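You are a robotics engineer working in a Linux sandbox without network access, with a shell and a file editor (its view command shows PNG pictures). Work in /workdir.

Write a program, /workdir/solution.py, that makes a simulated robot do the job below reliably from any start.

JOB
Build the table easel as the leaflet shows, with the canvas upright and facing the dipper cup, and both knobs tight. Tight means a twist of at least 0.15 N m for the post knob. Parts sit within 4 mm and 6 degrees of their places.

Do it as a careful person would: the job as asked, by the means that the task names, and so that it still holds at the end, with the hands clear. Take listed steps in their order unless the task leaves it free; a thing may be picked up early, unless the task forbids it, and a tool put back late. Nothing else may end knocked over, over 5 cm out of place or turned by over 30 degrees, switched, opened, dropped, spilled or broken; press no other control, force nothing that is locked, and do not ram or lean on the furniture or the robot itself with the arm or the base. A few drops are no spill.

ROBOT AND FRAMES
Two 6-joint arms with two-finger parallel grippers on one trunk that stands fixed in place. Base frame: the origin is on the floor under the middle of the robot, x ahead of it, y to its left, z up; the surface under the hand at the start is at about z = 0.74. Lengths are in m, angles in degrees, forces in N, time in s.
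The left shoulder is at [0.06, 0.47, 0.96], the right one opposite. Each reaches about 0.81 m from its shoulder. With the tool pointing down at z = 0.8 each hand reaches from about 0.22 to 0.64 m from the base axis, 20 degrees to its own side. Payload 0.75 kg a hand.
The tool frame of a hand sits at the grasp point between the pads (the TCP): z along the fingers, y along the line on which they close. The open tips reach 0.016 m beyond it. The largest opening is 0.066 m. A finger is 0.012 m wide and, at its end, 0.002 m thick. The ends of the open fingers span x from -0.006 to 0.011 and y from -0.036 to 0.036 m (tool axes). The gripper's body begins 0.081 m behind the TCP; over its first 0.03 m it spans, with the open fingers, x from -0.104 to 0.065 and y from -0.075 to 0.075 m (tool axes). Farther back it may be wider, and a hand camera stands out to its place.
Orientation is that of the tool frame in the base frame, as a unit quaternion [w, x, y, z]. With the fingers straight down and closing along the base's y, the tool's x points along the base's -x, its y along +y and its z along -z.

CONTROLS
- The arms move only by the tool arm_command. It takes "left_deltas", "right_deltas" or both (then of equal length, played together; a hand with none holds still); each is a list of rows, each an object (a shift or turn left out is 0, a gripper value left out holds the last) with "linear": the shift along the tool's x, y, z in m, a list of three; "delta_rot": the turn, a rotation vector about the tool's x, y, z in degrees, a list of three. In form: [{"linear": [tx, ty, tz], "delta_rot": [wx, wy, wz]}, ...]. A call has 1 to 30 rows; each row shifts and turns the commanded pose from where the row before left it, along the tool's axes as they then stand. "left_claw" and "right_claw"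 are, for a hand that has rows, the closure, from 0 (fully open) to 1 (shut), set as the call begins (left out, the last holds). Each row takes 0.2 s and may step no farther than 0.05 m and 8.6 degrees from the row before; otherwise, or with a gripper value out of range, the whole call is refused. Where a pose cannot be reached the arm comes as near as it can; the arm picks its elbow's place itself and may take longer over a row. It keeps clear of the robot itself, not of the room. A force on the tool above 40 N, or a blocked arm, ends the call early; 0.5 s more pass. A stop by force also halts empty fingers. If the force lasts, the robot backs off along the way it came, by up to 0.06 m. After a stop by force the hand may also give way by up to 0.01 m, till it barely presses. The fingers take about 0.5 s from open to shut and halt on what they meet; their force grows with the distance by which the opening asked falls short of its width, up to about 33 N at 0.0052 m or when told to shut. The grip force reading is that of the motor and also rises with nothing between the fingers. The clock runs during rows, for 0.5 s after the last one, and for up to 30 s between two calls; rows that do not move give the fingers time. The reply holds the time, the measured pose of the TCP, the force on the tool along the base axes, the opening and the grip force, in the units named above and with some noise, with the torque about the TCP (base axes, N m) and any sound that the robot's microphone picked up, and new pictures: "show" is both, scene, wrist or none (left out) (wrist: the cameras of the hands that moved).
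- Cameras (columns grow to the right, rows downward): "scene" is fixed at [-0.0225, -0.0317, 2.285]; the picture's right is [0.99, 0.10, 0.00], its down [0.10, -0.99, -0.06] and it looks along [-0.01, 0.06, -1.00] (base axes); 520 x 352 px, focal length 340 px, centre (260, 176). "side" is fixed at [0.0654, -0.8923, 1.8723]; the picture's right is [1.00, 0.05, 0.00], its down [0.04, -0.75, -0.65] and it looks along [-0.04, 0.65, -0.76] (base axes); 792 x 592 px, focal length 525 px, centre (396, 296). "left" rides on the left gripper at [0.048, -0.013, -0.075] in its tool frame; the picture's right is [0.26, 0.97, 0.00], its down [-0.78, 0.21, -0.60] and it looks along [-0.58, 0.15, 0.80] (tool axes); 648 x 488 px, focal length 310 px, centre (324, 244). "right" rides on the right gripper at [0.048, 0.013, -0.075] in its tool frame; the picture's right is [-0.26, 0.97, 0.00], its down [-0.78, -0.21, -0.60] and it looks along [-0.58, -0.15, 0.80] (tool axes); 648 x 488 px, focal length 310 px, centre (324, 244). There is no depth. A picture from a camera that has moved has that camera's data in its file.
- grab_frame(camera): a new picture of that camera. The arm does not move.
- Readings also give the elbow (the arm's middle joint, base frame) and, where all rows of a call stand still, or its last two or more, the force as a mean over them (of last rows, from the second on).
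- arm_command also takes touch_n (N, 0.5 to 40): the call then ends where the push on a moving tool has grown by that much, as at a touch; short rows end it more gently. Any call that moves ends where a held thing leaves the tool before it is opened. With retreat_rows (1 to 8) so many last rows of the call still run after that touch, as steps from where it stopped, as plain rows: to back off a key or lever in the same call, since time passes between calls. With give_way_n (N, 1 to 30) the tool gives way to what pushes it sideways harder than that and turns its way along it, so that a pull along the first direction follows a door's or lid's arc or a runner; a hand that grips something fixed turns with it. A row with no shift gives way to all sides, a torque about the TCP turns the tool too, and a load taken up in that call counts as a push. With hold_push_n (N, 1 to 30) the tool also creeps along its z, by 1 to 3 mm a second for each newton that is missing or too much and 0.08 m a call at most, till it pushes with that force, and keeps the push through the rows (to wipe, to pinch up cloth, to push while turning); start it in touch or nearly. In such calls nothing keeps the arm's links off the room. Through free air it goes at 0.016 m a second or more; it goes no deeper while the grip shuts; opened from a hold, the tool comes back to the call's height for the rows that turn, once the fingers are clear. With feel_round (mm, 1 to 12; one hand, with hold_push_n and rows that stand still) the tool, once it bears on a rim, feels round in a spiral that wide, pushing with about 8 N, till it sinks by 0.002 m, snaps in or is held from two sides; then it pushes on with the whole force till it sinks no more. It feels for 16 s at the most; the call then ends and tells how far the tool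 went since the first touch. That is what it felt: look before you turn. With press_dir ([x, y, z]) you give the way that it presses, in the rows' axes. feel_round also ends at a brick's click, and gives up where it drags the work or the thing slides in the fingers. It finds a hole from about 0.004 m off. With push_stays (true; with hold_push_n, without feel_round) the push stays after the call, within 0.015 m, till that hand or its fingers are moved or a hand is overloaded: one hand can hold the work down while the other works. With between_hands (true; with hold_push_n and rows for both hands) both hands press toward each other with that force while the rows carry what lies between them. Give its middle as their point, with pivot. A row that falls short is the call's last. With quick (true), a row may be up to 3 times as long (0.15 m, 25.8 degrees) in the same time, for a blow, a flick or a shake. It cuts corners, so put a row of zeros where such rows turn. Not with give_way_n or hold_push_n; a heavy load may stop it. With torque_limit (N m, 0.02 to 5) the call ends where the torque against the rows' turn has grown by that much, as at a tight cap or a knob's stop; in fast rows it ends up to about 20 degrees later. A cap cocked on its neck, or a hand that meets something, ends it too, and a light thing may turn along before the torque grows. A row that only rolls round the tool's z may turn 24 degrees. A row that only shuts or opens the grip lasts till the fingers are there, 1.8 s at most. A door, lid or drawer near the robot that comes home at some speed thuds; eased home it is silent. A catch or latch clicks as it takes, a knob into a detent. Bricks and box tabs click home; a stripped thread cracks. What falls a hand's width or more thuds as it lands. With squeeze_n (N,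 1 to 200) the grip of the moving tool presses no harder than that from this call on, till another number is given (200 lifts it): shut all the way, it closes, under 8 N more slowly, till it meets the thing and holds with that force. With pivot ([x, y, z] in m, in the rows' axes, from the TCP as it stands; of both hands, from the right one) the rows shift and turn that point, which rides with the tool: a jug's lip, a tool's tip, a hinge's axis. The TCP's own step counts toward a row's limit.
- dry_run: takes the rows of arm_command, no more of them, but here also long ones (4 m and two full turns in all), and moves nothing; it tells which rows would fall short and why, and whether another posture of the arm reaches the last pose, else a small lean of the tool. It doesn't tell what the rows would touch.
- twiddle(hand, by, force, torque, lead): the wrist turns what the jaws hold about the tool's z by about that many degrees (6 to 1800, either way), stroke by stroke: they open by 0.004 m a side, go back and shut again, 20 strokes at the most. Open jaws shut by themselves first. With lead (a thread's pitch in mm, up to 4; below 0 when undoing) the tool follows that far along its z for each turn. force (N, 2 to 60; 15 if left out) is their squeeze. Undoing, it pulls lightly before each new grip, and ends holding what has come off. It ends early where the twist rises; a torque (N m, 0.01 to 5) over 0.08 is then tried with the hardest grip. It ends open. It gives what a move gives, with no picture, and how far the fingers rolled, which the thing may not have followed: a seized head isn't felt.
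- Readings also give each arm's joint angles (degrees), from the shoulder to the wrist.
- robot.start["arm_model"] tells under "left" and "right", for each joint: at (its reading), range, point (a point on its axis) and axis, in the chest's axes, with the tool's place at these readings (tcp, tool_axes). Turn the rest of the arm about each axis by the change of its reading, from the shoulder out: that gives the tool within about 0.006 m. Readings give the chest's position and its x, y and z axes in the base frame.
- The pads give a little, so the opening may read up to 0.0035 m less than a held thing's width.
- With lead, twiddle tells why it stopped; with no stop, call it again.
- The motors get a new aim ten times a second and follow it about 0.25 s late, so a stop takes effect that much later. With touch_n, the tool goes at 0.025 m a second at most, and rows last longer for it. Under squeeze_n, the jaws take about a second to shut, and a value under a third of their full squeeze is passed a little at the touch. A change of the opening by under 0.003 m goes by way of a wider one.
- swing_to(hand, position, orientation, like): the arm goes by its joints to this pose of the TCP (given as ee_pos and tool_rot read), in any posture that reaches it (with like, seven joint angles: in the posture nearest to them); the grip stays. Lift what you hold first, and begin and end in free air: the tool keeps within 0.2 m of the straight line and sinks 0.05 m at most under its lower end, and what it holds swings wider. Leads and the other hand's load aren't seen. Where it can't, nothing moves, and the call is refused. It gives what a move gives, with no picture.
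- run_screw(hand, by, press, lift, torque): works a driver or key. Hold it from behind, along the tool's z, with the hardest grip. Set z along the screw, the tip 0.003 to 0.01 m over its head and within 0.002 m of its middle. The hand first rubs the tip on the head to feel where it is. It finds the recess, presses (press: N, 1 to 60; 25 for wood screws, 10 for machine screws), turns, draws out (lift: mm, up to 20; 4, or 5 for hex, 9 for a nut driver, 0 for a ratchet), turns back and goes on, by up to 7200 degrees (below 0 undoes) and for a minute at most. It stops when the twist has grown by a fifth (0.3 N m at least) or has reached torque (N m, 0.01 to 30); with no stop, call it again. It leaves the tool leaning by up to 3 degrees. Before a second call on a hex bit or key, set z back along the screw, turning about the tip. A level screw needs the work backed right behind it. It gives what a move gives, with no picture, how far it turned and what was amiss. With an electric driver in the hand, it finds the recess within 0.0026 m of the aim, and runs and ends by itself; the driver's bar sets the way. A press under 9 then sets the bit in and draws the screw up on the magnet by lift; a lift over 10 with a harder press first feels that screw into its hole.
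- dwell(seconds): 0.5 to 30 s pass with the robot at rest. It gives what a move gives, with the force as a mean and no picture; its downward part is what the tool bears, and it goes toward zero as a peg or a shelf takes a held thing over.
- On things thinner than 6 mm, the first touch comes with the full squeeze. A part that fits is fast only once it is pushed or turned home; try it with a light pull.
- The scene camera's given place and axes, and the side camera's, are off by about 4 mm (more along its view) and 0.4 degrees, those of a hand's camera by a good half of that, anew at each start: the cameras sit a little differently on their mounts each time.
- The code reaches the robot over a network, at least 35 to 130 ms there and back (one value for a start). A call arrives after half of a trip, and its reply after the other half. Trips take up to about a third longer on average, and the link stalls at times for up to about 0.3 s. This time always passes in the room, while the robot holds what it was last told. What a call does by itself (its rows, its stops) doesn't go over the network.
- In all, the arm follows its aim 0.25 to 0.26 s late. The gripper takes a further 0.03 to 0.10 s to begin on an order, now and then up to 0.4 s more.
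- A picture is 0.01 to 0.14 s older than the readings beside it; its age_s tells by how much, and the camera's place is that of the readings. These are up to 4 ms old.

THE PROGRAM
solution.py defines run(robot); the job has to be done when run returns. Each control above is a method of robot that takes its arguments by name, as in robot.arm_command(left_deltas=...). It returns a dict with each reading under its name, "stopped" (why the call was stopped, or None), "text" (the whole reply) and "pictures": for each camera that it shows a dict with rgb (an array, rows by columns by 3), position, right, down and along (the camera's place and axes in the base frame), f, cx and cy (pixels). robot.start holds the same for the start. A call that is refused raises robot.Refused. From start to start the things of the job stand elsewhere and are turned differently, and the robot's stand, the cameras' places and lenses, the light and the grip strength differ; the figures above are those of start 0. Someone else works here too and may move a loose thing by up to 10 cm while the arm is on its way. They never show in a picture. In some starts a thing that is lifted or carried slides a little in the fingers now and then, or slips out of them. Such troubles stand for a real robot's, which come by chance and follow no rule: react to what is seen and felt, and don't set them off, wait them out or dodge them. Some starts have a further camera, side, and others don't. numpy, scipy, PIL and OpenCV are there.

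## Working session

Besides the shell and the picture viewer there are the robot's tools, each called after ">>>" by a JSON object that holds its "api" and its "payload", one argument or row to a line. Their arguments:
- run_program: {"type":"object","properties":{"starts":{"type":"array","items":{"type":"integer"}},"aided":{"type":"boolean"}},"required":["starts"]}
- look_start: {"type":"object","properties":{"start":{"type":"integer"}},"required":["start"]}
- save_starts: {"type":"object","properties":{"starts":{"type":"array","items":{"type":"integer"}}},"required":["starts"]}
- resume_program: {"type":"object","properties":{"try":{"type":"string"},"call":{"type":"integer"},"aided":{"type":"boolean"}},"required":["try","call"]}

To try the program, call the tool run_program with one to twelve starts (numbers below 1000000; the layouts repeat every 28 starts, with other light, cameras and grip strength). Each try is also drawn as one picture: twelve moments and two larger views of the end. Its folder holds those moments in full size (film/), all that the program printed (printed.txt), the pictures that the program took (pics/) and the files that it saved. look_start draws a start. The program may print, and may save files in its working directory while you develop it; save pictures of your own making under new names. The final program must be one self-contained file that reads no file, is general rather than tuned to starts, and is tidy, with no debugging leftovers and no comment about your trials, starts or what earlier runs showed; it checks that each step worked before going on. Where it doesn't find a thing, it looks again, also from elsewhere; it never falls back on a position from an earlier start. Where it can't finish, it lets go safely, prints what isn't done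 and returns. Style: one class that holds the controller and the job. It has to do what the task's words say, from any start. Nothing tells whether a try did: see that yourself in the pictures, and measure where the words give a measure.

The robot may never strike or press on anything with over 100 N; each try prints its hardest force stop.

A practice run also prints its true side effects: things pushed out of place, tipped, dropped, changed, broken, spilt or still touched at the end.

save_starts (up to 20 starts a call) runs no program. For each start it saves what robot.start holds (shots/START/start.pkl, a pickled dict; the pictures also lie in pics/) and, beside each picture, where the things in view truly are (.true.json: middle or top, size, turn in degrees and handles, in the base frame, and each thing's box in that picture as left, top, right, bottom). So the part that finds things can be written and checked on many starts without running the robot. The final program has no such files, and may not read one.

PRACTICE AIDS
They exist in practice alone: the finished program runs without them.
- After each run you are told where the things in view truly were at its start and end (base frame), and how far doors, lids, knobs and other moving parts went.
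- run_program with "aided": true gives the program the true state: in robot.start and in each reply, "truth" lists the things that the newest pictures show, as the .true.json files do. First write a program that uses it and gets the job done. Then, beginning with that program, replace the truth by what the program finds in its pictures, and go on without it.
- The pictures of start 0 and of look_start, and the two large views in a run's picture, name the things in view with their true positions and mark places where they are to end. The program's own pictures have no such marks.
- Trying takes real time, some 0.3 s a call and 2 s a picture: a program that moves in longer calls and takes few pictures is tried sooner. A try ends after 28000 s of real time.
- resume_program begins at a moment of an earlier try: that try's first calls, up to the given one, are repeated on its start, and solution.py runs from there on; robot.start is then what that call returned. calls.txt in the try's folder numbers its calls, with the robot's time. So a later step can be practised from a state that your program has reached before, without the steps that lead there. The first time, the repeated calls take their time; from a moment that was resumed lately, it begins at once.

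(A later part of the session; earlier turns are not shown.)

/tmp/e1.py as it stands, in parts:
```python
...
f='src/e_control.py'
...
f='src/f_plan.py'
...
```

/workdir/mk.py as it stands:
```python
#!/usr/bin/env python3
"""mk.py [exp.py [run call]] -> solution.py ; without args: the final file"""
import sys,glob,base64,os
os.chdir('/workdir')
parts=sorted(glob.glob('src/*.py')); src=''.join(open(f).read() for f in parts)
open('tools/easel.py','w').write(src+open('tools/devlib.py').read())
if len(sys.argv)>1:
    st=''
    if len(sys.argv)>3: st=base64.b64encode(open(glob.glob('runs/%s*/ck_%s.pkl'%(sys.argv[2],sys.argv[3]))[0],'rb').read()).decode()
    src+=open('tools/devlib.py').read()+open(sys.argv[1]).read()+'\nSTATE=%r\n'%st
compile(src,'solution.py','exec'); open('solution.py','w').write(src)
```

>>> {"api": "run_program", "payload": {
  "starts": [420,421,422,423,424,425,426,427,428,429,430,439]
}}

```text
start 420: the program ran to its end; ended at 1604 s after 921 calls; force stops 0; side effects: none; picture: runs/046_start420/film.png
truly, at the start (base frame, m): easel foot middle [0.54, -0.014, 0.759], turned 92.0 degrees; easel post middle [0.609, 0.274, 0.851], turned -75.0 degrees; square collar middle [0.265, 0.368, 0.753], turned 90.0 degrees; easel post middle [0.627, 0.206, 0.851], turned -75.0 degrees; square collar middle [0.513, 0.167, 0.753], turned -35.0 degrees; grooved ledge middle [0.335, 0.044, 0.748], turned -13.0 degrees; landscape canvas middle [0.568, -0.229, 0.791], turned -82.0 degrees; clamp bar middle [0.336, -0.156, 0.748], turned -90.0 degrees; head rail middle [0.257, -0.156, 0.746], turned 97.0 degrees; dipper cup middle [0.348, 0.252, 0.754], turned -31.0 degrees; post knob middle [0.462, -0.17, 0.748], turned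 167.0 degrees; post knob middle [0.405, -0.151, 0.748], turned -161.0 degrees; post holder middle [0.618, 0.24, 0.753], turned -75.0 degrees
truly, at the end (base frame, m): easel foot middle [0.335, 0.004, 0.759], turned -89.0 degrees; easel post middle [0.355, 0.084, 0.855], turned -180.0 degrees; square collar middle [0.355, 0.084, 0.791], turned -89.0 degrees; easel post middle [0.358, -0.076, 0.855], turned 179.0 degrees; square collar middle [0.358, -0.076, 0.791], turned -89.0 degrees; grooved ledge middle [0.347, 0.004, 0.812], turned -89.0 degrees; landscape canvas middle [0.357, 0.005, 0.86], turned -89.0 degrees; clamp bar middle [0.357, 0.004, 0.909], turned -89.0 degrees; head rail middle [0.358, 0.003, 0.942], turned -89.0 degrees; dipper cup middle [0.291, 0.002, 0.766], turned -51.0 degrees; post knob middle [0.358, -0.076, 0.956], turned 70.0 degrees; post knob middle [0.355, 0.084, 0.956], turned -81.0 degrees
Looking again: the fingers missed the foot.
The easel is built.

start 421: the program ran to its end; ended at 1419 s after 851 calls; force stops 0; side effects: none; picture: runs/046_start421/film.png
truly, at the start (base frame, m): easel foot middle [0.443, 0.043, 0.759], turned -89.0 degrees; easel post middle [0.511, 0.359, 0.851], turned -100.0 degrees; square collar middle [0.673, 0.261, 0.753], turned 124.0 degrees; easel post middle [0.499, 0.29, 0.851], turned -100.0 degrees; square collar middle [0.592, 0.185, 0.753], turned 128.0 degrees; grooved ledge middle [0.374, 0.399, 0.748], turned -91.0 degrees; landscape canvas middle [0.508, -0.146, 0.791], turned -73.0 degrees; clamp bar middle [0.368, -0.194, 0.748], turned -96.0 degrees; head rail middle [0.289, -0.165, 0.746], turned 96.0 degrees; dipper cup middle [0.288, 0.088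, 0.754], turned 148.0 degrees; post knob middle [0.585, 0.032, 0.748], turned -165.0 degrees; post knob middle [0.515, -0.34, 0.748], turned 47.0 degrees; canvas rest middle [0.508, -0.146, 0.748], turned -73.0 degrees; post holder middle [0.505, 0.325, 0.753], turned -100.0 degrees; leaflet middle [0.759, -0.028, 0.873], turned -84.0 degrees
truly, at the end (base frame, m): easel foot middle [0.342, 0.005, 0.759], turned -88.0 degrees; easel post middle [0.366, -0.075, 0.855], turned -90.0 degrees; square collar middle [0.362, 0.085, 0.791], turned -178.0 degrees; easel post middle [0.362, 0.086, 0.855], turned -90.0 degrees; square collar middle [0.366, -0.075, 0.791], turned -179.0 degrees; grooved ledge middle [0.354, 0.005, 0.812], turned -88.0 degrees; landscape canvas middle [0.364, 0.005, 0.86], turned -88.0 degrees; clamp bar middle [0.364, 0.005, 0.909], turned 92.0 degrees; head rail middle [0.364, 0.005, 0.942], turned 92.0 degrees; dipper cup middle [0.297, 0.004, 0.766], turned -153.0 degrees; post knob middle [0.362, 0.086, 0.956], turned -89.0 degrees; post knob middle [0.366, -0.075, 0.956], turned 139.0 degrees
Looking again: the knob is not where it was.
The easel is built.

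start 422: the program ran to its end; ended at 1302 s after 753 calls; force stops 0; side effects: none; picture: runs/046_start422/film.png
truly, at the start (base frame, m): easel foot middle [0.369, 0.048, 0.759], turned -103.0 degrees; easel post middle [0.58, 0.251, 0.851], turned -107.0 degrees; square collar middle [0.46, 0.269, 0.753], turned -157.0 degrees; easel post middle [0.559, 0.184, 0.851], turned -107.0 degrees; square collar middle [0.376, 0.229, 0.753], turned -143.0 degrees; grooved ledge middle [0.377, 0.399, 0.748], turned 48.0 degrees; landscape canvas middle [0.519, -0.185, 0.791], turned -92.0 degrees; clamp bar middle [0.473, -0.321, 0.748], turned 163.0 degrees; head rail middle [0.286, -0.153, 0.746], turned -171.0 degrees; dipper cup middle [0.224, 0.194, 0.754], turned 30.0 degrees; post knob middle [0.526, -0.069, 0.748], turned 117.0 degrees; post knob middle [0.515, -0.015, 0.748], turned -76.0 degrees; post holder middle [0.57, 0.217, 0.753], turned -107.0 degrees; canvas rest middle [0.519, -0.185, 0.748], turned -92.0 degrees
truly, at the end (base frame, m): easel foot middle [0.34, 0.005, 0.759], turned -90.0 degrees; easel post middle [0.363, 0.086, 0.855], turned 179.0 degrees; square collar middle [0.363, 0.085, 0.791], turned -91.0 degrees; easel post middle [0.362, -0.075, 0.855], turned 178.0 degrees; square collar middle [0.362, -0.075, 0.791], turned -1.0 degrees; grooved ledge middle [0.352, 0.005, 0.812], turned -90.0 degrees; landscape canvas middle [0.362, 0.005, 0.86], turned -90.0 degrees; clamp bar middle [0.362, 0.005, 0.909], turned 90.0 degrees; head rail middle [0.362, 0.005, 0.942], turned 90.0 degrees; dipper cup middle [0.296, 0.006, 0.766], turned -158.0 degrees; post knob middle [0.362, -0.075, 0.956], turned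 -160.0 degrees; post knob middle [0.363, 0.086, 0.956], turned -142.0 degrees; manikin forearm middle [0.395, -0.56, 0.784], turned -90.0 degrees
Looking again: the knob is not where it was.
The easel is built.

start 423: the program ran to its end; ended at 1445 s after 845 calls; force stops 0; side effects: none; picture: runs/046_start423/film.png
truly, at the start (base frame, m): easel foot middle [0.57, 0.024, 0.759], turned -84.0 degrees; easel post middle [0.59, 0.298, 0.851], turned -84.0 degrees; square collar middle [0.508, 0.336, 0.753], turned -13.0 degrees; easel post middle [0.598, 0.229, 0.851], turned -84.0 degrees; square collar middle [0.371, 0.13, 0.753], turned 59.0 degrees; grooved ledge middle [0.379, 0.314, 0.748], turned 61.0 degrees; landscape canvas middle [0.589, -0.217, 0.791], turned -72.0 degrees; clamp bar middle [0.322, -0.292, 0.748], turned -71.0 degrees; head rail middle [0.418, -0.177, 0.746], turned 93.0 degrees; dipper cup middle [0.388, -0.034, 0.754], turned -76.0 degrees; post knob middle [0.305, -0.09, 0.748], turned 98.0 degrees; post knob middle [0.665, -0.225, 0.748], turned 3.0 degrees; canvas rest middle [0.589, -0.217, 0.748], turned -72.0 degrees; post holder middle [0.594, 0.263, 0.753], turned -84.0 degrees
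truly, at the end (base frame, m): easel foot middle [0.35, 0.008, 0.759], turned -87.0 degrees; easel post middle [0.368, 0.089, 0.855], turned -178.0 degrees; square collar middle [0.368, 0.089, 0.791], turned -88.0 degrees; easel post middle [0.375, -0.071, 0.855], turned -179.0 degrees; square collar middle [0.375, -0.071, 0.791], turned 92.0 degrees; grooved ledge middle [0.362, 0.008, 0.812], turned -87.0 degrees; landscape canvas middle [0.371, 0.009, 0.86], turned -88.0 degrees; clamp bar middle [0.372, 0.009, 0.909], turned 92.0 degrees; head rail middle [0.371, 0.009, 0.942], turned -87.0 degrees; dipper cup middle [0.305, 0.006, 0.766], turned -108.0 degrees; post knob middle [0.368, 0.088, 0.956], turned -3.0 degrees; post knob middle [0.375, -0.071, 0.956], turned -98.0 degrees
Looking again: the rail is not where it was.
Looking again: the rail slipped out of the fingers.
The easel is built.

start 424: the program ran to its end; ended at 1449 s after 817 calls; force stops 0; side effects: none; picture: runs/046_start424/film.png
truly, at the start (base frame, m): easel foot middle [0.416, 0.017, 0.759], turned -93.0 degrees; easel post middle [0.436, 0.312, 0.851], turned -96.0 degrees; square collar middle [0.525, 0.222, 0.753], turned 107.0 degrees; easel post middle [0.429, 0.242, 0.851], turned -96.0 degrees; square collar middle [0.256, 0.269, 0.753], turned -84.0 degrees; grooved ledge middle [0.531, 0.395, 0.748], turned -176.0 degrees; landscape canvas middle [0.382, -0.222, 0.791], turned -104.0 degrees; clamp bar middle [0.286, -0.305, 0.748], turned 86.0 degrees; head rail middle [0.221, -0.195, 0.746], turned -87.0 degrees; dipper cup middle [0.286, 0.15, 0.754], turned -8.0 degrees; post knob middle [0.55, -0.196, 0.748], turned 68.0 degrees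; post knob middle [0.283, 0.03, 0.748], turned -137.0 degrees; canvas rest middle [0.382, -0.222, 0.748], turned -104.0 degrees; post holder middle [0.433, 0.277, 0.753], turned -96.0 degrees; leaflet middle [0.701, -0.174, 0.873], turned -84.0 degrees
truly, at the end (base frame, m): easel foot middle [0.346, 0.002, 0.759], turned -89.0 degrees; easel post middle [0.367, 0.083, 0.855], turned 90.0 degrees; square collar middle [0.369, -0.077, 0.791], turned -89.0 degrees; easel post middle [0.369, -0.077, 0.855], turned 179.0 degrees; square collar middle [0.367, 0.082, 0.791], turned 91.0 degrees; grooved ledge middle [0.358, 0.002, 0.812], turned -89.0 degrees; landscape canvas middle [0.368, 0.003, 0.86], turned -89.0 degrees; clamp bar middle [0.368, 0.002, 0.909], turned -89.0 degrees; head rail middle [0.368, 0.002, 0.942], turned -89.0 degrees; dipper cup middle [0.302, 0.002, 0.766], turned 67.0 degrees; post knob middle [0.369, -0.077, 0.956], turned -29.0 degrees; post knob middle [0.367, 0.083, 0.956], turned 104.0 degrees; manikin forearm middle [0.395, -0.56, 0.784], turned -90.0 degrees
The easel is built.

start 425: the program ran to its end; ended at 1368 s after 808 calls; force stops 0; side effects: none; picture: runs/046_start425/film.png
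truly, at the start (base frame, m): easel foot middle [0.411, 0.011, 0.759], turned 178.0 degrees; easel post middle [0.657, 0.216, 0.851], turned -81.0 degrees; square collar middle [0.595, 0.016, 0.753], turned -18.0 degrees; easel post middle [0.667, 0.147, 0.851], turned -81.0 degrees; square collar middle [0.249, 0.198, 0.753], turned 64.0 degrees; grooved ledge middle [0.464, 0.374, 0.748], turned -89.0 degrees; landscape canvas middle [0.439, -0.276, 0.791], turned -109.0 degrees; clamp bar middle [0.511, -0.115, 0.748], turned 178.0 degrees; head rail middle [0.351, -0.324, 0.746], turned -91.0 degrees; dipper cup middle [0.341, 0.161, 0.754], turned -79.0 degrees; post knob middle [0.247, 0.048, 0.748], turned -54.0 degrees; post knob middle [0.536, -0.2, 0.748], turned 110.0 degrees; canvas rest middle [0.439, -0.276, 0.748], turned -109.0 degrees
truly, at the end (base frame, m): easel foot middle [0.341, 0.003, 0.759], turned -89.0 degrees; easel post middle [0.365, -0.076, 0.855], turned -180.0 degrees; square collar middle [0.365, -0.076, 0.791], turned 1.0 degrees; easel post middle [0.361, 0.083, 0.855], turned -179.0 degrees; square collar middle [0.361, 0.084, 0.791], turned -179.0 degrees; grooved ledge middle [0.353, 0.004, 0.812], turned -89.0 degrees; landscape canvas middle [0.363, 0.004, 0.86], turned -89.0 degrees; clamp bar middle [0.363, 0.004, 0.909], turned -89.0 degrees; head rail middle [0.363, 0.004, 0.942], turned 92.0 degrees; dipper cup middle [0.297, 0.002, 0.766], turned 90.0 degrees; post knob middle [0.361, 0.083, 0.956], turned 120.0 degrees; post knob middle [0.365, -0.076, 0.956], turned 16.0 degrees
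The easel is built.

start 426: the program ran to its end; ended at 1428 s after 847 calls; force stops 0; side effects: none; picture: runs/046_start426/film.png
truly, at the start (base frame, m): easel foot middle [0.498, -0.05, 0.759], turned -90.0 degrees; easel post middle [0.492, 0.242, 0.851], turned -67.0 degrees; square collar middle [0.33, -0.076, 0.753], turned -130.0 degrees; easel post middle [0.519, 0.177, 0.851], turned -67.0 degrees; square collar middle [0.643, -0.025, 0.753], turned 1.0 degrees; grooved ledge middle [0.348, 0.261, 0.748], turned 78.0 degrees; landscape canvas middle [0.613, -0.334, 0.791], turned -54.0 degrees; clamp bar middle [0.444, -0.314, 0.748], turned -99.0 degrees; head rail middle [0.33, -0.235, 0.746], turned 88.0 degrees; dipper cup middle [0.38, 0.086, 0.754], turned -92.0 degrees; post knob middle [0.522, -0.432, 0.748], turned 133.0 degrees; post knob middle [0.58, -0.231, 0.748], turned -120.0 degrees; post holder middle [0.505, 0.21, 0.753], turned -67.0 degrees; canvas rest middle [0.613, -0.334, 0.748], turned -54.0 degrees
truly, at the end (base frame, m): easel foot middle [0.365, -0.039, 0.759], turned -90.0 degrees; easel post middle [0.388, 0.041, 0.855], turned 179.0 degrees; square collar middle [0.387, -0.119, 0.791], turned -90.0 degrees; easel post middle [0.387, -0.119, 0.855], turned 178.0 degrees; square collar middle [0.388, 0.041, 0.791], turned 90.0 degrees; grooved ledge middle [0.377, -0.039, 0.812], turned -90.0 degrees; landscape canvas middle [0.387, -0.039, 0.86], turned -90.0 degrees; clamp bar middle [0.387, -0.039, 0.909], turned 90.0 degrees; head rail middle [0.388, -0.04, 0.942], turned -90.0 degrees; dipper cup middle [0.322, -0.039, 0.766], turned -6.0 degrees; post knob middle [0.387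, -0.119, 0.956], turned 30.0 degrees; post knob middle [0.388, 0.041, 0.956], turned 40.0 degrees
The easel is built.

start 427: the program ran to its end; ended at 1449 s after 861 calls; force stops 0; side effects: none; picture: runs/046_start427/film.png
truly, at the start (base frame, m): easel foot middle [0.437, -0.027, 0.759], turned -98.0 degrees; easel post middle [0.52, 0.214, 0.851], turned -85.0 degrees; square collar middle [0.317, 0.239, 0.753], turned -100.0 degrees; easel post middle [0.527, 0.144, 0.851], turned -85.0 degrees; square collar middle [0.669, 0.094, 0.753], turned 161.0 degrees; grooved ledge middle [0.573, -0.069, 0.748], turned 89.0 degrees; landscape canvas middle [0.544, -0.256, 0.791], turned -85.0 degrees; clamp bar middle [0.37, -0.298, 0.748], turned -107.0 degrees; head rail middle [0.24, -0.12, 0.746], turned 95.0 degrees; dipper cup middle [0.333, 0.179, 0.754], turned -64.0 degrees; post knob middle [0.276, 0.023, 0.748], turned -166.0 degrees; post knob middle [0.269, -0.329, 0.748], turned -164.0 degrees; post holder middle [0.523, 0.179, 0.753], turned -85.0 degrees
truly, at the end (base frame, m): easel foot middle [0.34, 0.004, 0.759], turned -88.0 degrees; easel post middle [0.36, 0.084, 0.855], turned -179.0 degrees; square collar middle [0.36, 0.084, 0.791], turned 2.0 degrees; easel post middle [0.364, -0.075, 0.855], turned 180.0 degrees; square collar middle [0.364, -0.076, 0.791], turned 91.0 degrees; grooved ledge middle [0.352, 0.004, 0.812], turned -88.0 degrees; landscape canvas middle [0.362, 0.004, 0.86], turned -88.0 degrees; clamp bar middle [0.362, 0.004, 0.909], turned 91.0 degrees; head rail middle [0.362, 0.004, 0.942], turned -88.0 degrees; dipper cup middle [0.296, 0.003, 0.766], turned -74.0 degrees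; post knob middle [0.36, 0.084, 0.956], turned -3.0 degrees; post knob middle [0.364, -0.075, 0.956], turned 100.0 degrees
The easel is built.

start 428: the program ran to its end; ended at 1491 s after 871 calls; force stops 0; side effects: none; picture: runs/046_start428/film.png
truly, at the start (base frame, m): easel foot middle [0.517, -0.046, 0.759], turned -92.0 degrees; easel post middle [0.542, 0.268, 0.851], turned -79.0 degrees; square collar middle [0.65, 0.199, 0.753], turned 40.0 degrees; easel post middle [0.554, 0.199, 0.851], turned -79.0 degrees; square collar middle [0.335, 0.271, 0.753], turned -9.0 degrees; grooved ledge middle [0.359, 0.127, 0.748], turned -96.0 degrees; landscape canvas middle [0.595, -0.325, 0.791], turned -62.0 degrees; clamp bar middle [0.423, -0.339, 0.748], turned -76.0 degrees; head rail middle [0.321, -0.229, 0.746], turned -88.0 degrees; dipper cup middle [0.434, 0.152, 0.754], turned 45.0 degrees; post knob middle [0.577, -0.215, 0.748], turned -107.0 degrees; post knob middle [0.645, -0.069, 0.748], turned -49.0 degrees; post holder middle [0.548, 0.234, 0.753], turned -79.0 degrees; canvas rest middle [0.595, -0.325, 0.748], turned -62.0 degrees
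truly, at the end (base frame, m): easel foot middle [0.349, 0.0, 0.759], turned -89.0 degrees; easel post middle [0.369, 0.081, 0.855], turned -180.0 degrees; square collar middle [0.369, 0.08, 0.791], turned -89.0 degrees; easel post middle [0.373, -0.079, 0.855], turned 180.0 degrees; square collar middle [0.373, -0.079, 0.791], turned 91.0 degrees; grooved ledge middle [0.361, 0.0, 0.812], turned -89.0 degrees; landscape canvas middle [0.372, 0.0, 0.86], turned -89.0 degrees; clamp bar middle [0.371, 0.001, 0.909], turned -89.0 degrees; head rail middle [0.372, 0.001, 0.942], turned -89.0 degrees; dipper cup middle [0.305, -0.001, 0.766], turned 132.0 degrees; post knob middle [0.373, -0.079, 0.956], turned 165.0 degrees; post knob middle [0.369, 0.081, 0.956], turned -65.0 degrees
The easel is built.

start 429: the program ran to its end; ended at 1482 s after 876 calls; force stops 0; side effects: none; picture: runs/046_start429/film.png
truly, at the start (base frame, m): easel foot middle [0.503, 0.087, 0.759], turned -82.0 degrees; easel post middle [0.506, 0.33, 0.851], turned -95.0 degrees; square collar middle [0.408, 0.364, 0.753], turned -71.0 degrees; easel post middle [0.5, 0.26, 0.851], turned -95.0 degrees; square collar middle [0.337, 0.14, 0.753], turned 120.0 degrees; grooved ledge middle [0.302, 0.282, 0.748], turned -92.0 degrees; landscape canvas middle [0.564, -0.244, 0.791], turned -108.0 degrees; clamp bar middle [0.457, -0.22, 0.748], turned 83.0 degrees; head rail middle [0.346, -0.122, 0.746], turned -76.0 degrees; dipper cup middle [0.305, 0.022, 0.754], turned 145.0 degrees; post knob middle [0.38, 0.049, 0.748], turned 164.0 degrees; post knob middle [0.482, -0.088, 0.748], turned 77.0 degrees; post holder middle [0.503, 0.295, 0.753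], turned -95.0 degrees
truly, at the end (base frame, m): easel foot middle [0.363, 0.004, 0.759], turned -89.0 degrees; easel post middle [0.384, 0.084, 0.855], turned 90.0 degrees; square collar middle [0.384, 0.084, 0.791], turned 1.0 degrees; easel post middle [0.386, -0.076, 0.855], turned 179.0 degrees; square collar middle [0.386, -0.076, 0.791], turned -89.0 degrees; grooved ledge middle [0.375, 0.004, 0.812], turned -89.0 degrees; landscape canvas middle [0.385, 0.004, 0.86], turned -89.0 degrees; clamp bar middle [0.385, 0.004, 0.909], turned 91.0 degrees; head rail middle [0.384, 0.004, 0.942], turned -89.0 degrees; dipper cup middle [0.319, 0.004, 0.766], turned -127.0 degrees; post knob middle [0.384, 0.084, 0.956], turned -116.0 degrees; post knob middle [0.386, -0.076, 0.956], turned -113.0 degrees
The easel is built.

start 430: the program ran to its end; ended at 1465 s after 836 calls; force stops 0; side effects: none; picture: runs/046_start430/film.png
truly, at the start (base frame, m): easel foot middle [0.458, 0.017, 0.759], turned 178.0 degrees; easel post middle [0.452, 0.266, 0.851], turned -75.0 degrees; square collar middle [0.553, 0.259, 0.753], turned -69.0 degrees; easel post middle [0.47, 0.198, 0.851], turned -75.0 degrees; square collar middle [0.421, -0.122, 0.753], turned 119.0 degrees; grooved ledge middle [0.251, 0.175, 0.748], turned -105.0 degrees; landscape canvas middle [0.512, -0.332, 0.791], turned -93.0 degrees; clamp bar middle [0.419, -0.189, 0.748], turned 173.0 degrees; head rail middle [0.317, -0.339, 0.746], turned -91.0 degrees; dipper cup middle [0.258, 0.03, 0.754], turned 25.0 degrees; post knob middle [0.29, -0.124, 0.748], turned 56.0 degrees; post knob middle [0.425, -0.288, 0.748], turned 133.0 degrees; post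 holder middle [0.461, 0.232, 0.753], turned -75.0 degrees
truly, at the end (base frame, m): easel foot middle [0.348, -0.003, 0.759], turned -94.0 degrees; easel post middle [0.375, 0.075, 0.855], turned 175.0 degrees; square collar middle [0.375, 0.075, 0.791], turned -4.0 degrees; easel post middle [0.365, -0.084, 0.855], turned 174.0 degrees; square collar middle [0.365, -0.084, 0.791], turned -4.0 degrees; grooved ledge middle [0.36, -0.004, 0.812], turned -94.0 degrees; landscape canvas middle [0.37, -0.004, 0.86], turned -94.0 degrees; clamp bar middle [0.37, -0.004, 0.909], turned -94.0 degrees; head rail middle [0.371, -0.005, 0.942], turned 86.0 degrees; dipper cup middle [0.304, 0.0, 0.766], turned 11.0 degrees; post knob middle [0.375, 0.075, 0.956], turned -138.0 degrees; post knob middle [0.365, -0.084, 0.956], turned 41.0 degrees
Looking again: the cup is not where it was.
The easel is built.

start 439: the program ran to its end; ended at 1592 s after 919 calls; force stops 0; side effects: none; picture: runs/046_start439/film.png
truly, at the start (base frame, m): easel foot middle [0.433, 0.092, 0.759], turned -71.0 degrees; easel post middle [0.504, 0.404, 0.851], turned -98.0 degrees; square collar middle [0.38, 0.42, 0.753], turned 72.0 degrees; easel post middle [0.495, 0.335, 0.851], turned -98.0 degrees; square collar middle [0.265, 0.301, 0.753], turned -112.0 degrees; grooved ledge middle [0.316, 0.439, 0.748], turned 88.0 degrees; landscape canvas middle [0.47, -0.166, 0.791], turned -91.0 degrees; clamp bar middle [0.363, -0.168, 0.748], turned 104.0 degrees; head rail middle [0.209, -0.06, 0.746], turned -88.0 degrees; dipper cup middle [0.271, 0.045, 0.754], turned 175.0 degrees; post knob middle [0.549, -0.157, 0.748], turned -109.0 degrees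; post knob middle [0.272, 0.106, 0.748], turned 148.0 degrees; canvas rest middle [0.47, -0.166, 0.748], turned -91.0 degrees; post holder middle [0.5, 0.369, 0.753], turned -98.0 degrees; leaflet middle [0.705, -0.126, 0.873], turned -90.0 degrees
truly, at the end (base frame, m): easel foot middle [0.351, 0.007, 0.759], turned -102.0 degrees; easel post middle [0.389, 0.08, 0.855], turned 77.0 degrees; square collar middle [0.356, -0.076, 0.791], turned 168.0 degrees; easel post middle [0.356, -0.076, 0.855], turned 76.0 degrees; square collar middle [0.389, 0.08, 0.791], turned 78.0 degrees; grooved ledge middle [0.363, 0.004, 0.812], turned -102.0 degrees; landscape canvas middle [0.372, 0.002, 0.86], turned -102.0 degrees; clamp bar middle [0.372, 0.002, 0.909], turned -102.0 degrees; head rail middle [0.373, 0.001, 0.942], turned -102.0 degrees; dipper cup middle [0.309, 0.015, 0.766], turned -136.0 degrees; post knob middle [0.356, -0.076, 0.956], turned 67.0 degrees; post knob middle [0.389, 0.08, 0.956], turned -147.0 degrees; manikin forearm middle [0.395, -0.51, 0.784], turned -90.0 degrees; manikin forearm middle [0.395, -0.57, 0.784], turned -90.0 degrees; manikin shin middle [0.465, -0.51, 0.786], turned -90.0 degrees
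The easel is built.
```

```bash
cd /workdir; ls runs/046_start420 runs/046_start420/pics | head -20; ls runs/046_start420/pics | wc -l; sed -n 1,3p runs/046_start420/calls.txt | cut -c1-600; grep -n dwell runs/046_start420/calls.txt | tail -3 | cut -c1-900; grep -c " ok " /tmp/bg.out; grep -v " ok " /tmp/bg.out
```

```text
runs/046_start420:
calls.txt
film
film.png
pics
printed.txt
solution.py

runs/046_start420/pics:
000_left.json
000_left.png
000_right.json
000_right.png
000_scene.json
000_scene.png
000_side.json
000_side.png
008_left.json
008_left.png
014_right.json
296
1 1.3 s swing_to
2 2.5 s swing_to
3 3.8 s swing_to
865:865 1514.0 s dwell
867:867 1515.9 s dwell
868:868 1517.0 s dwell
165
6 13 FAIL RuntimeError('the collar cannot be reached') ['collar'] ['persist', 'advance'] 265 collar>[690. -59.] rail>[ 315. -246.] cpu 19
16 13 FAIL RuntimeError('the collar cannot be reached') ['collar'] ['persist', 'advance'] 251 collar>[712.  65.] cpu 7
23 14 FAIL RuntimeError('the collar cannot be reached') ['collar'] ['persist', 'advance'] 222 clamp>[294. 109.] foot>[381.  65.] collar>[800. 291.] cpu 9
```

```bash
cd /workdir; cat > /tmp/last.py <<'EOF'
import sys,glob,cv2,numpy as np
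run=sys.argv[1]; tiles=[]
for d in sorted(glob.glob('runs/%s_start*'%run)):
    fs=sorted((f for f in glob.glob(d+'/pics/*.png') if 'left' in f or 'right' in f),key=lambda f:int(f.split('/')[-1].split('_')[0]))[-2:]
    ims=[cv2.resize(cv2.imread(f)[:330],(388,198),interpolation=cv2.INTER_AREA) for f in fs]
    t=np.hstack(ims); cv2.putText(t,d.split('start')[1],(4,18),0,.6,(0,255,255),2); tiles.append(t)
if len(tiles)%2: tiles.append(0*tiles[0])
cv2.imwrite('view/b.png',np.vstack([np.hstack(tiles[i:i+2]) for i in range(0,len(tiles),2)]))
EOF
python3 /tmp/last.py 046; ls runs/046_start420/pics | grep png | sed -n 28,60p | tr '\n' ' '
```

```text
135_right.png 144_left.png 163_left.png 172_right.png 190_right.png 196_right.png 216_right.png 226_left.png 248_left.png 254_left.png 272_right.png 274_right.png 276_right.png 278_right.png 288_left.png 301_left.png 312_right.png 329_right.png 338_left.png 355_left.png 359_left.png 376_left.png 376_right.png 379_left.png 379_right.png 386_left.png 386_right.png 390_left.png 390_right.png 401_left.png 419_left.png 419_right.png 422_left.png 
```

View /workdir/view/b.png

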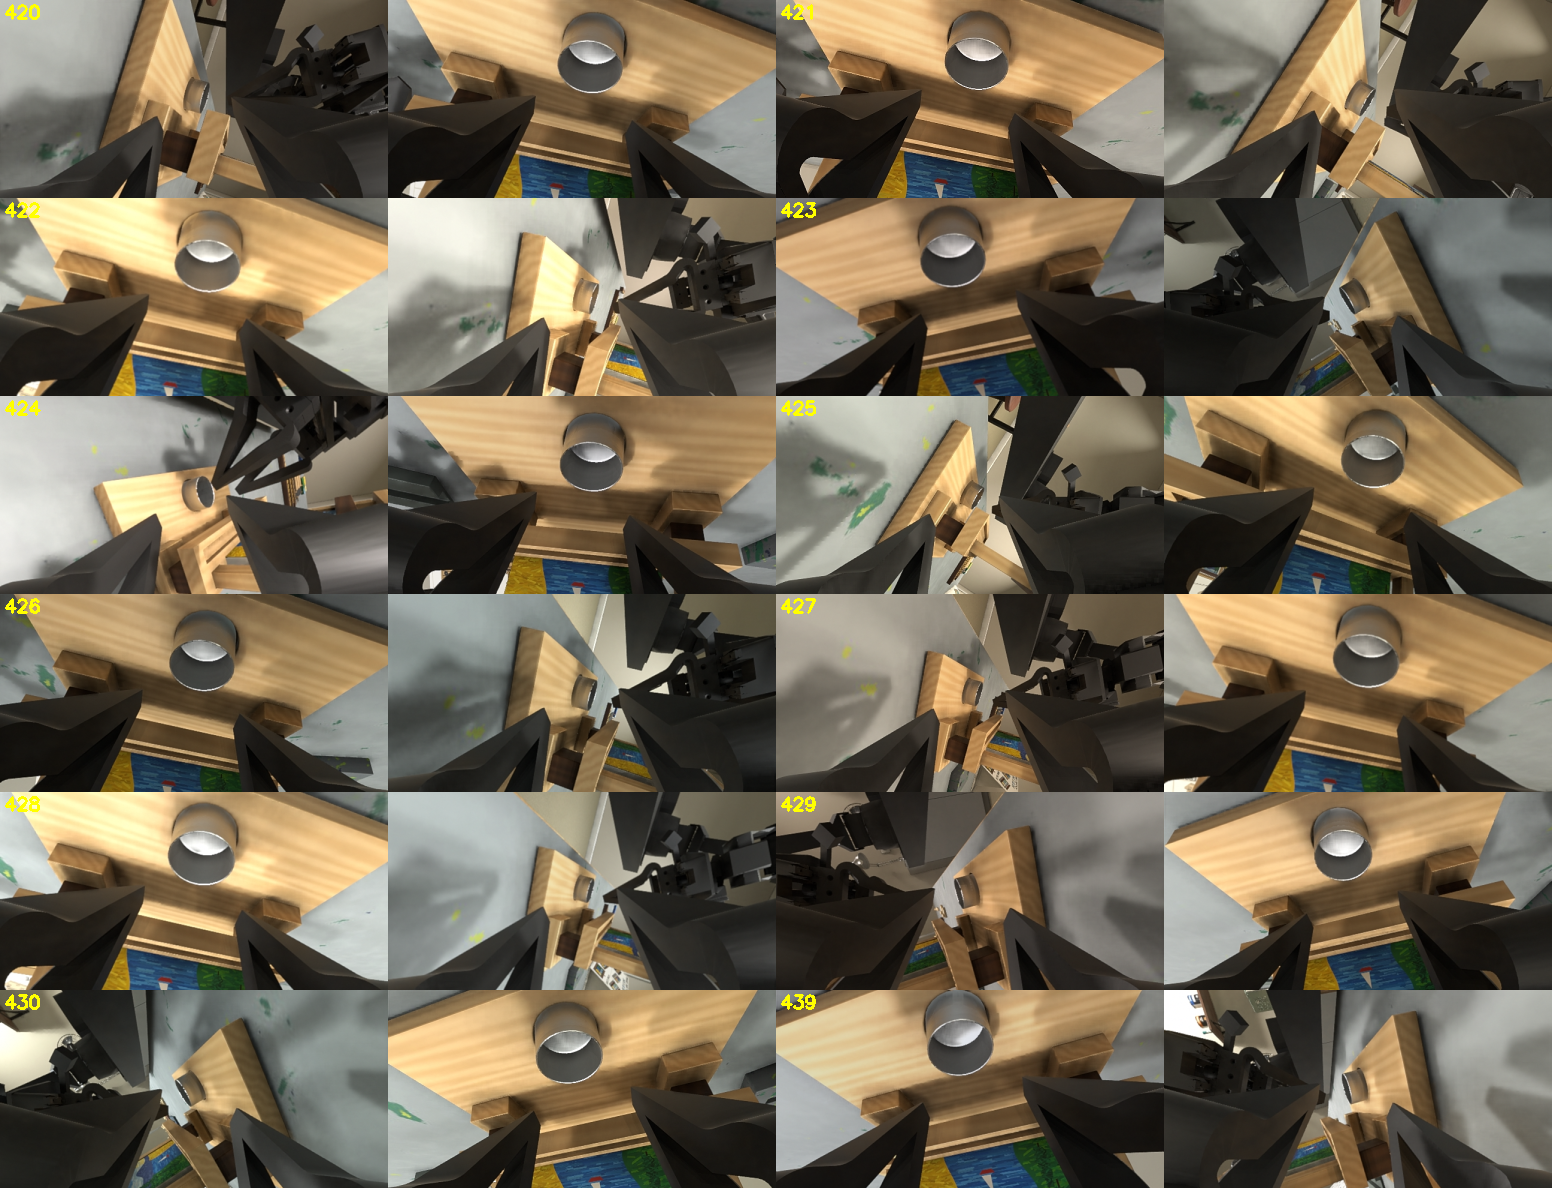

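```bash
cd /workdir; python3 - <<'EOF'
import cv2,numpy as np
d='runs/046_start420/pics/'
fs=['226_left','248_left','254_left','272_right','288_left','301_left']
ims=[]
for f in fs:
    im=cv2.resize(cv2.imread(d+f+'.png'),(486,366),interpolation=cv2.INTER_AREA); cv2.putText(im,f,(4,18),0,.6,(0,255,255),2); ims.append(im)
cv2.imwrite('view/b.png',np.vstack([np.hstack(ims[:3]),np.hstack(ims[3:])]))
EOF
sed -n 246,268p runs/046_start420/calls.txt | tr '\n' ';'
```

```text
246 382.3 s swing_to;247 383.5 s swing_to;248 384.3 s arm_command;249 385.3 s arm_command;250 387.4 s arm_command;251 390.2 s arm_command;252 393.0 s arm_command;253 395.8 s arm_command;254 397.6 s arm_command;255 401.3 s arm_command;256 404.3 s arm_command;257 405.9 s arm_command;258 407.8 s arm_command;259 408.9 s swing_to;260 409.7 s arm_command;261 411.8 s swing_to;262 413.0 s swing_to;263 414.3 s swing_to;264 415.5 s swing_to;265 417.3 s arm_command;266 418.5 s swing_to;267 419.7 s swing_to;268 420.9 s swing_to;
```

View /workdir/view/b.png

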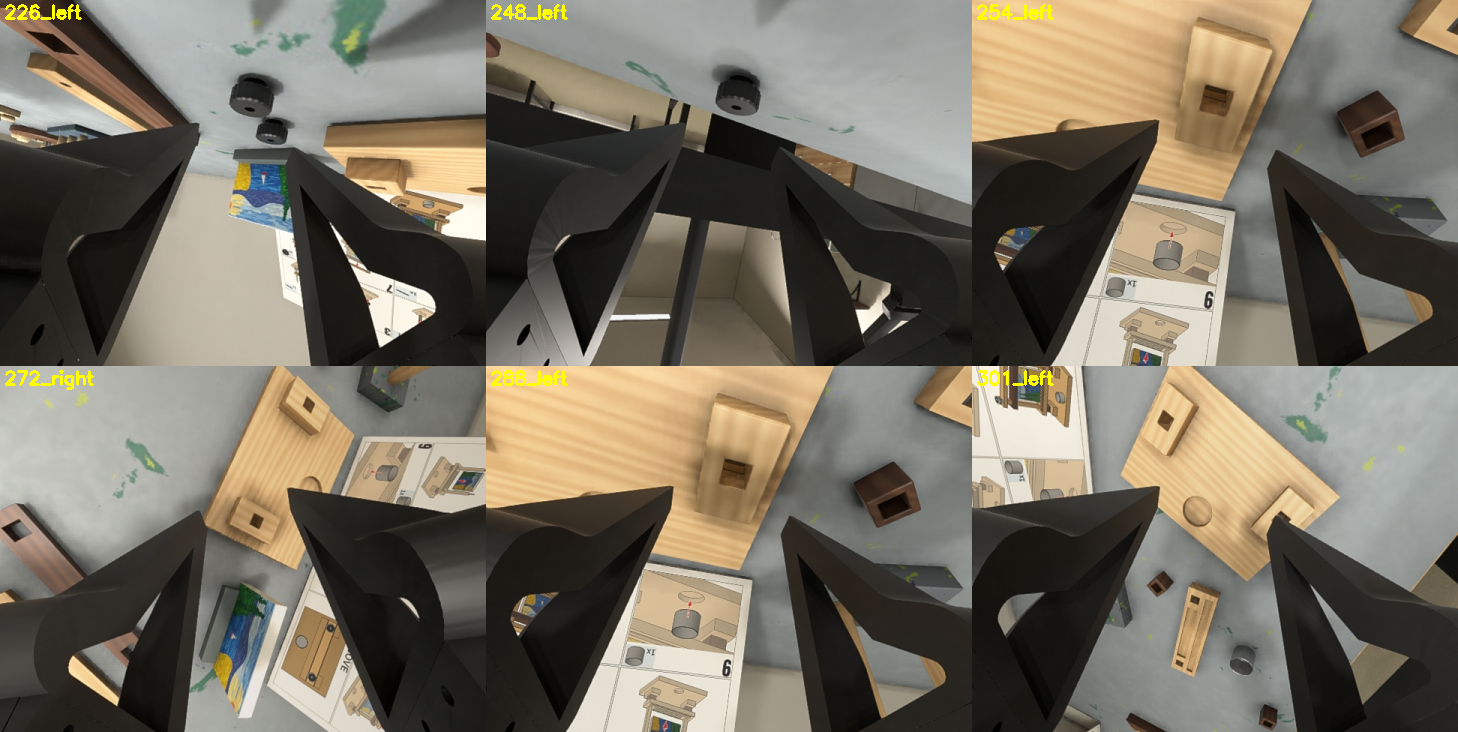

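```bash
cd /workdir; cat runs/046_start420/pics/254_left.json; echo; python3 - <<'EOF'
L=[l.split() for l in open('runs/046_start420/calls.txt')]
t=0;looks=[]
for l in L:
    d=float(l[1])-t; t=float(l[1])
    if l[3]=='arm_command' and d<0.95: looks.append(int(l[0]))
print(looks[:60])
EOF
sed -n 205,250p runs/046_start420/calls.txt | tr '\n' ';'; ls runs/046_start420/pics | grep png | grep -v ^000 | head -42 | tr '\n' ' '
```

```text
{"position": [0.4626, 0.0589, 0.8874], "right": [-0.1958, 0.9803, 0.028], "down": [0.6716, 0.1133, 0.7322], "along": [0.7145, 0.1621, -0.6805], "f": 309.7, "cx": 324.0, "cy": 244.0, "age_s": 0.121}
[7, 12, 18, 23, 28, 33, 39, 42, 45, 49, 53, 59, 63, 69, 74, 77, 83, 86, 89, 94, 97, 101, 107, 111, 118, 130, 131, 132, 135, 143, 144, 155, 156, 159, 164, 165, 178, 179, 182, 191, 192, 206, 207, 208, 211, 217, 233, 235, 237, 239, 248, 260, 270, 286, 294, 295, 310, 314, 315, 330]
205 320.6 s arm_command;206 321.4 s arm_command;207 322.2 s arm_command;208 323.0 s arm_command;209 324.6 s arm_command;210 326.8 s arm_command;211 327.6 s arm_command;212 330.1 s arm_command;213 331.1 s swing_to;214 333.1 s swing_to;215 335.1 s swing_to;216 336.1 s swing_to;217 336.9 s arm_command;218 338.1 s arm_command;219 340.1 s arm_command;220 342.9 s arm_command;221 345.7 s arm_command;222 348.7 s arm_command;223 351.6 s arm_command;224 353.6 s arm_command;225 355.5 s arm_command;226 357.2 s arm_command;227 358.5 s swing_to;228 359.8 s swing_to;229 361.0 s swing_to;230 362.2 s swing_to;231 363.5 s swing_to;232 364.8 s swing_to;233 365.6 s arm_command;234 366.6 s swing_to;235 367.4 s arm_command;236 368.6 s swing_to;237 369.4 s arm_command;238 370.4 s swing_to;239 371.2 s arm_command;240 374.6 s swing_to;241 375.7 s swing_to;242 376.9 s swing_to;243 378.5 s arm_command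;244 379.8 s swing_to;245 381.0 s swing_to;246 382.3 s swing_to;247 383.5 s swing_to;248 384.3 s arm_command;249 385.3 s arm_command;250 387.4 s arm_command;008_left.png 014_right.png 022_left.png 028_left.png 034_left.png 040_left.png 048_left.png 052_left.png 056_left.png 060_left.png 065_left.png 073_left.png 077_left.png 085_right.png 091_right.png 095_right.png 102_right.png 106_right.png 110_right.png 115_right.png 119_right.png 123_right.png 130_right.png 135_right.png 144_left.png 163_left.png 172_right.png 190_right.png 196_right.png 216_right.png 226_left.png 248_left.png 254_left.png 272_right.png 274_right.png 276_right.png 278_right.png 288_left.png 301_left.png 312_right.png 329_right.png 338_left.png 
```

```bash
cd /workdir; cat > solution.py <<'EOF'
def run(robot):
    def show(r): print({k:r[k] for k in ('left_ee_pos','left_ft_force','left_gripper_width','left_grasp_force','left_joint angles')})
    show(robot.start)
    robot.grab_frame(camera='left')
    show(robot.arm_command(left_deltas=[{}]*5,left_claw=1,show='wrist'))
    show(robot.arm_command(left_deltas=[{}]*5))
EOF
```

```text
(no output)
```

>>> {"api": "resume_program", "payload": {
  "try": "046_start420",
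  "call": 223,
  "aided": true
}}

```text
start 420: the program ran to its end; ended at 355 s after 3 calls; force stops 0; side effects: none; picture: runs/047_start420/film.png
truly, at the start (base frame, m): easel foot middle [0.54, -0.014, 0.759], turned 92.0 degrees; easel post middle [0.609, 0.274, 0.851], turned -75.0 degrees; square collar middle [0.265, 0.368, 0.753], turned 90.0 degrees; easel post middle [0.627, 0.206, 0.851], turned -75.0 degrees; square collar middle [0.513, 0.167, 0.753], turned -35.0 degrees; grooved ledge middle [0.335, 0.044, 0.748], turned -13.0 degrees; landscape canvas middle [0.568, -0.229, 0.791], turned -82.0 degrees; clamp bar middle [0.336, -0.156, 0.748], turned -90.0 degrees; head rail middle [0.257, -0.156, 0.746], turned 97.0 degrees; dipper cup middle [0.348, 0.252, 0.754], turned -31.0 degrees; post knob middle [0.462, -0.17, 0.748], turned 167.0 degrees; post knob middle [0.405, -0.151, 0.748], turned -161.0 degrees; post holder middle [0.618, 0.24, 0.753], turned -75.0 degrees
truly, at the end (base frame, m): easel foot middle [0.54, -0.014, 0.759], turned 92.0 degrees; easel post middle [0.609, 0.274, 0.851], turned -75.0 degrees; square collar middle [0.265, 0.368, 0.753], turned 90.0 degrees; easel post middle [0.627, 0.206, 0.851], turned -75.0 degrees; square collar middle [0.513, 0.167, 0.753], turned -35.0 degrees; grooved ledge middle [0.441, 0.249, 0.748], turned -90.0 degrees; landscape canvas middle [0.568, -0.229, 0.791], turned -82.0 degrees; clamp bar middle [0.391, -0.25, 0.748], turned -30.0 degrees; head rail middle [0.415, -0.326, 0.746], turned -30.0 degrees; dipper cup middle [0.348, 0.252, 0.754], turned -31.0 degrees; post knob middle [0.462, -0.17, 0.748], turned 167.0 degrees; post knob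 middle [0.267, 0.149, 0.748], turned 83.0 degrees; post holder middle [0.618, 0.24, 0.753], turned -75.0 degrees; leaflet middle [0.751, -0.082, 0.873], turned -86.0 degrees; canvas rest middle [0.568, -0.229, 0.748], turned -82.0 degrees
{'left_ee_pos': [0.5226, 0.0683, 0.7937], 'left_ft_force': [-3.8, 3.2, 0.3], 'left_gripper_width': 0.0503, 'left_grasp_force': 0.1, 'left_joint angles': [44.0, 65.9, 0.0, 31.3, -9.6, 78.3, 41.9]}
{'left_ee_pos': [0.5235, 0.0696, 0.793], 'left_ft_force': [-5.3, 4.5, 0.7], 'left_gripper_width': 0.0, 'left_grasp_force': 25.9, 'left_joint angles': [43.9, 66.0, 0.0, 31.2, -9.6, 78.3, 41.7]}
{'left_ee_pos': [0.5236, 0.0696, 0.793], 'left_ft_force': [-4.9, 4.5, 0.7], 'left_gripper_width': 0.0, 'left_grasp_force': 26.2, 'left_joint angles': [43.9, 66.1, 0.0, 31.2, -9.6, 78.4, 41.7]}
```

```bash
cd /workdir; ./mk.py; cmp solution.py /tmp/solution_046.py; ls runs/047_start420/pics; python3 - <<'EOF'
import cv2,numpy as np,glob
fs=sorted(glob.glob('runs/047_start420/pics/*left.png'))[-2:]
cv2.imwrite('view/b.png',np.hstack([cv2.imread(f) for f in fs]))
EOF
```

```text
263_left.json
263_left.png
264_left.json
264_left.png
```

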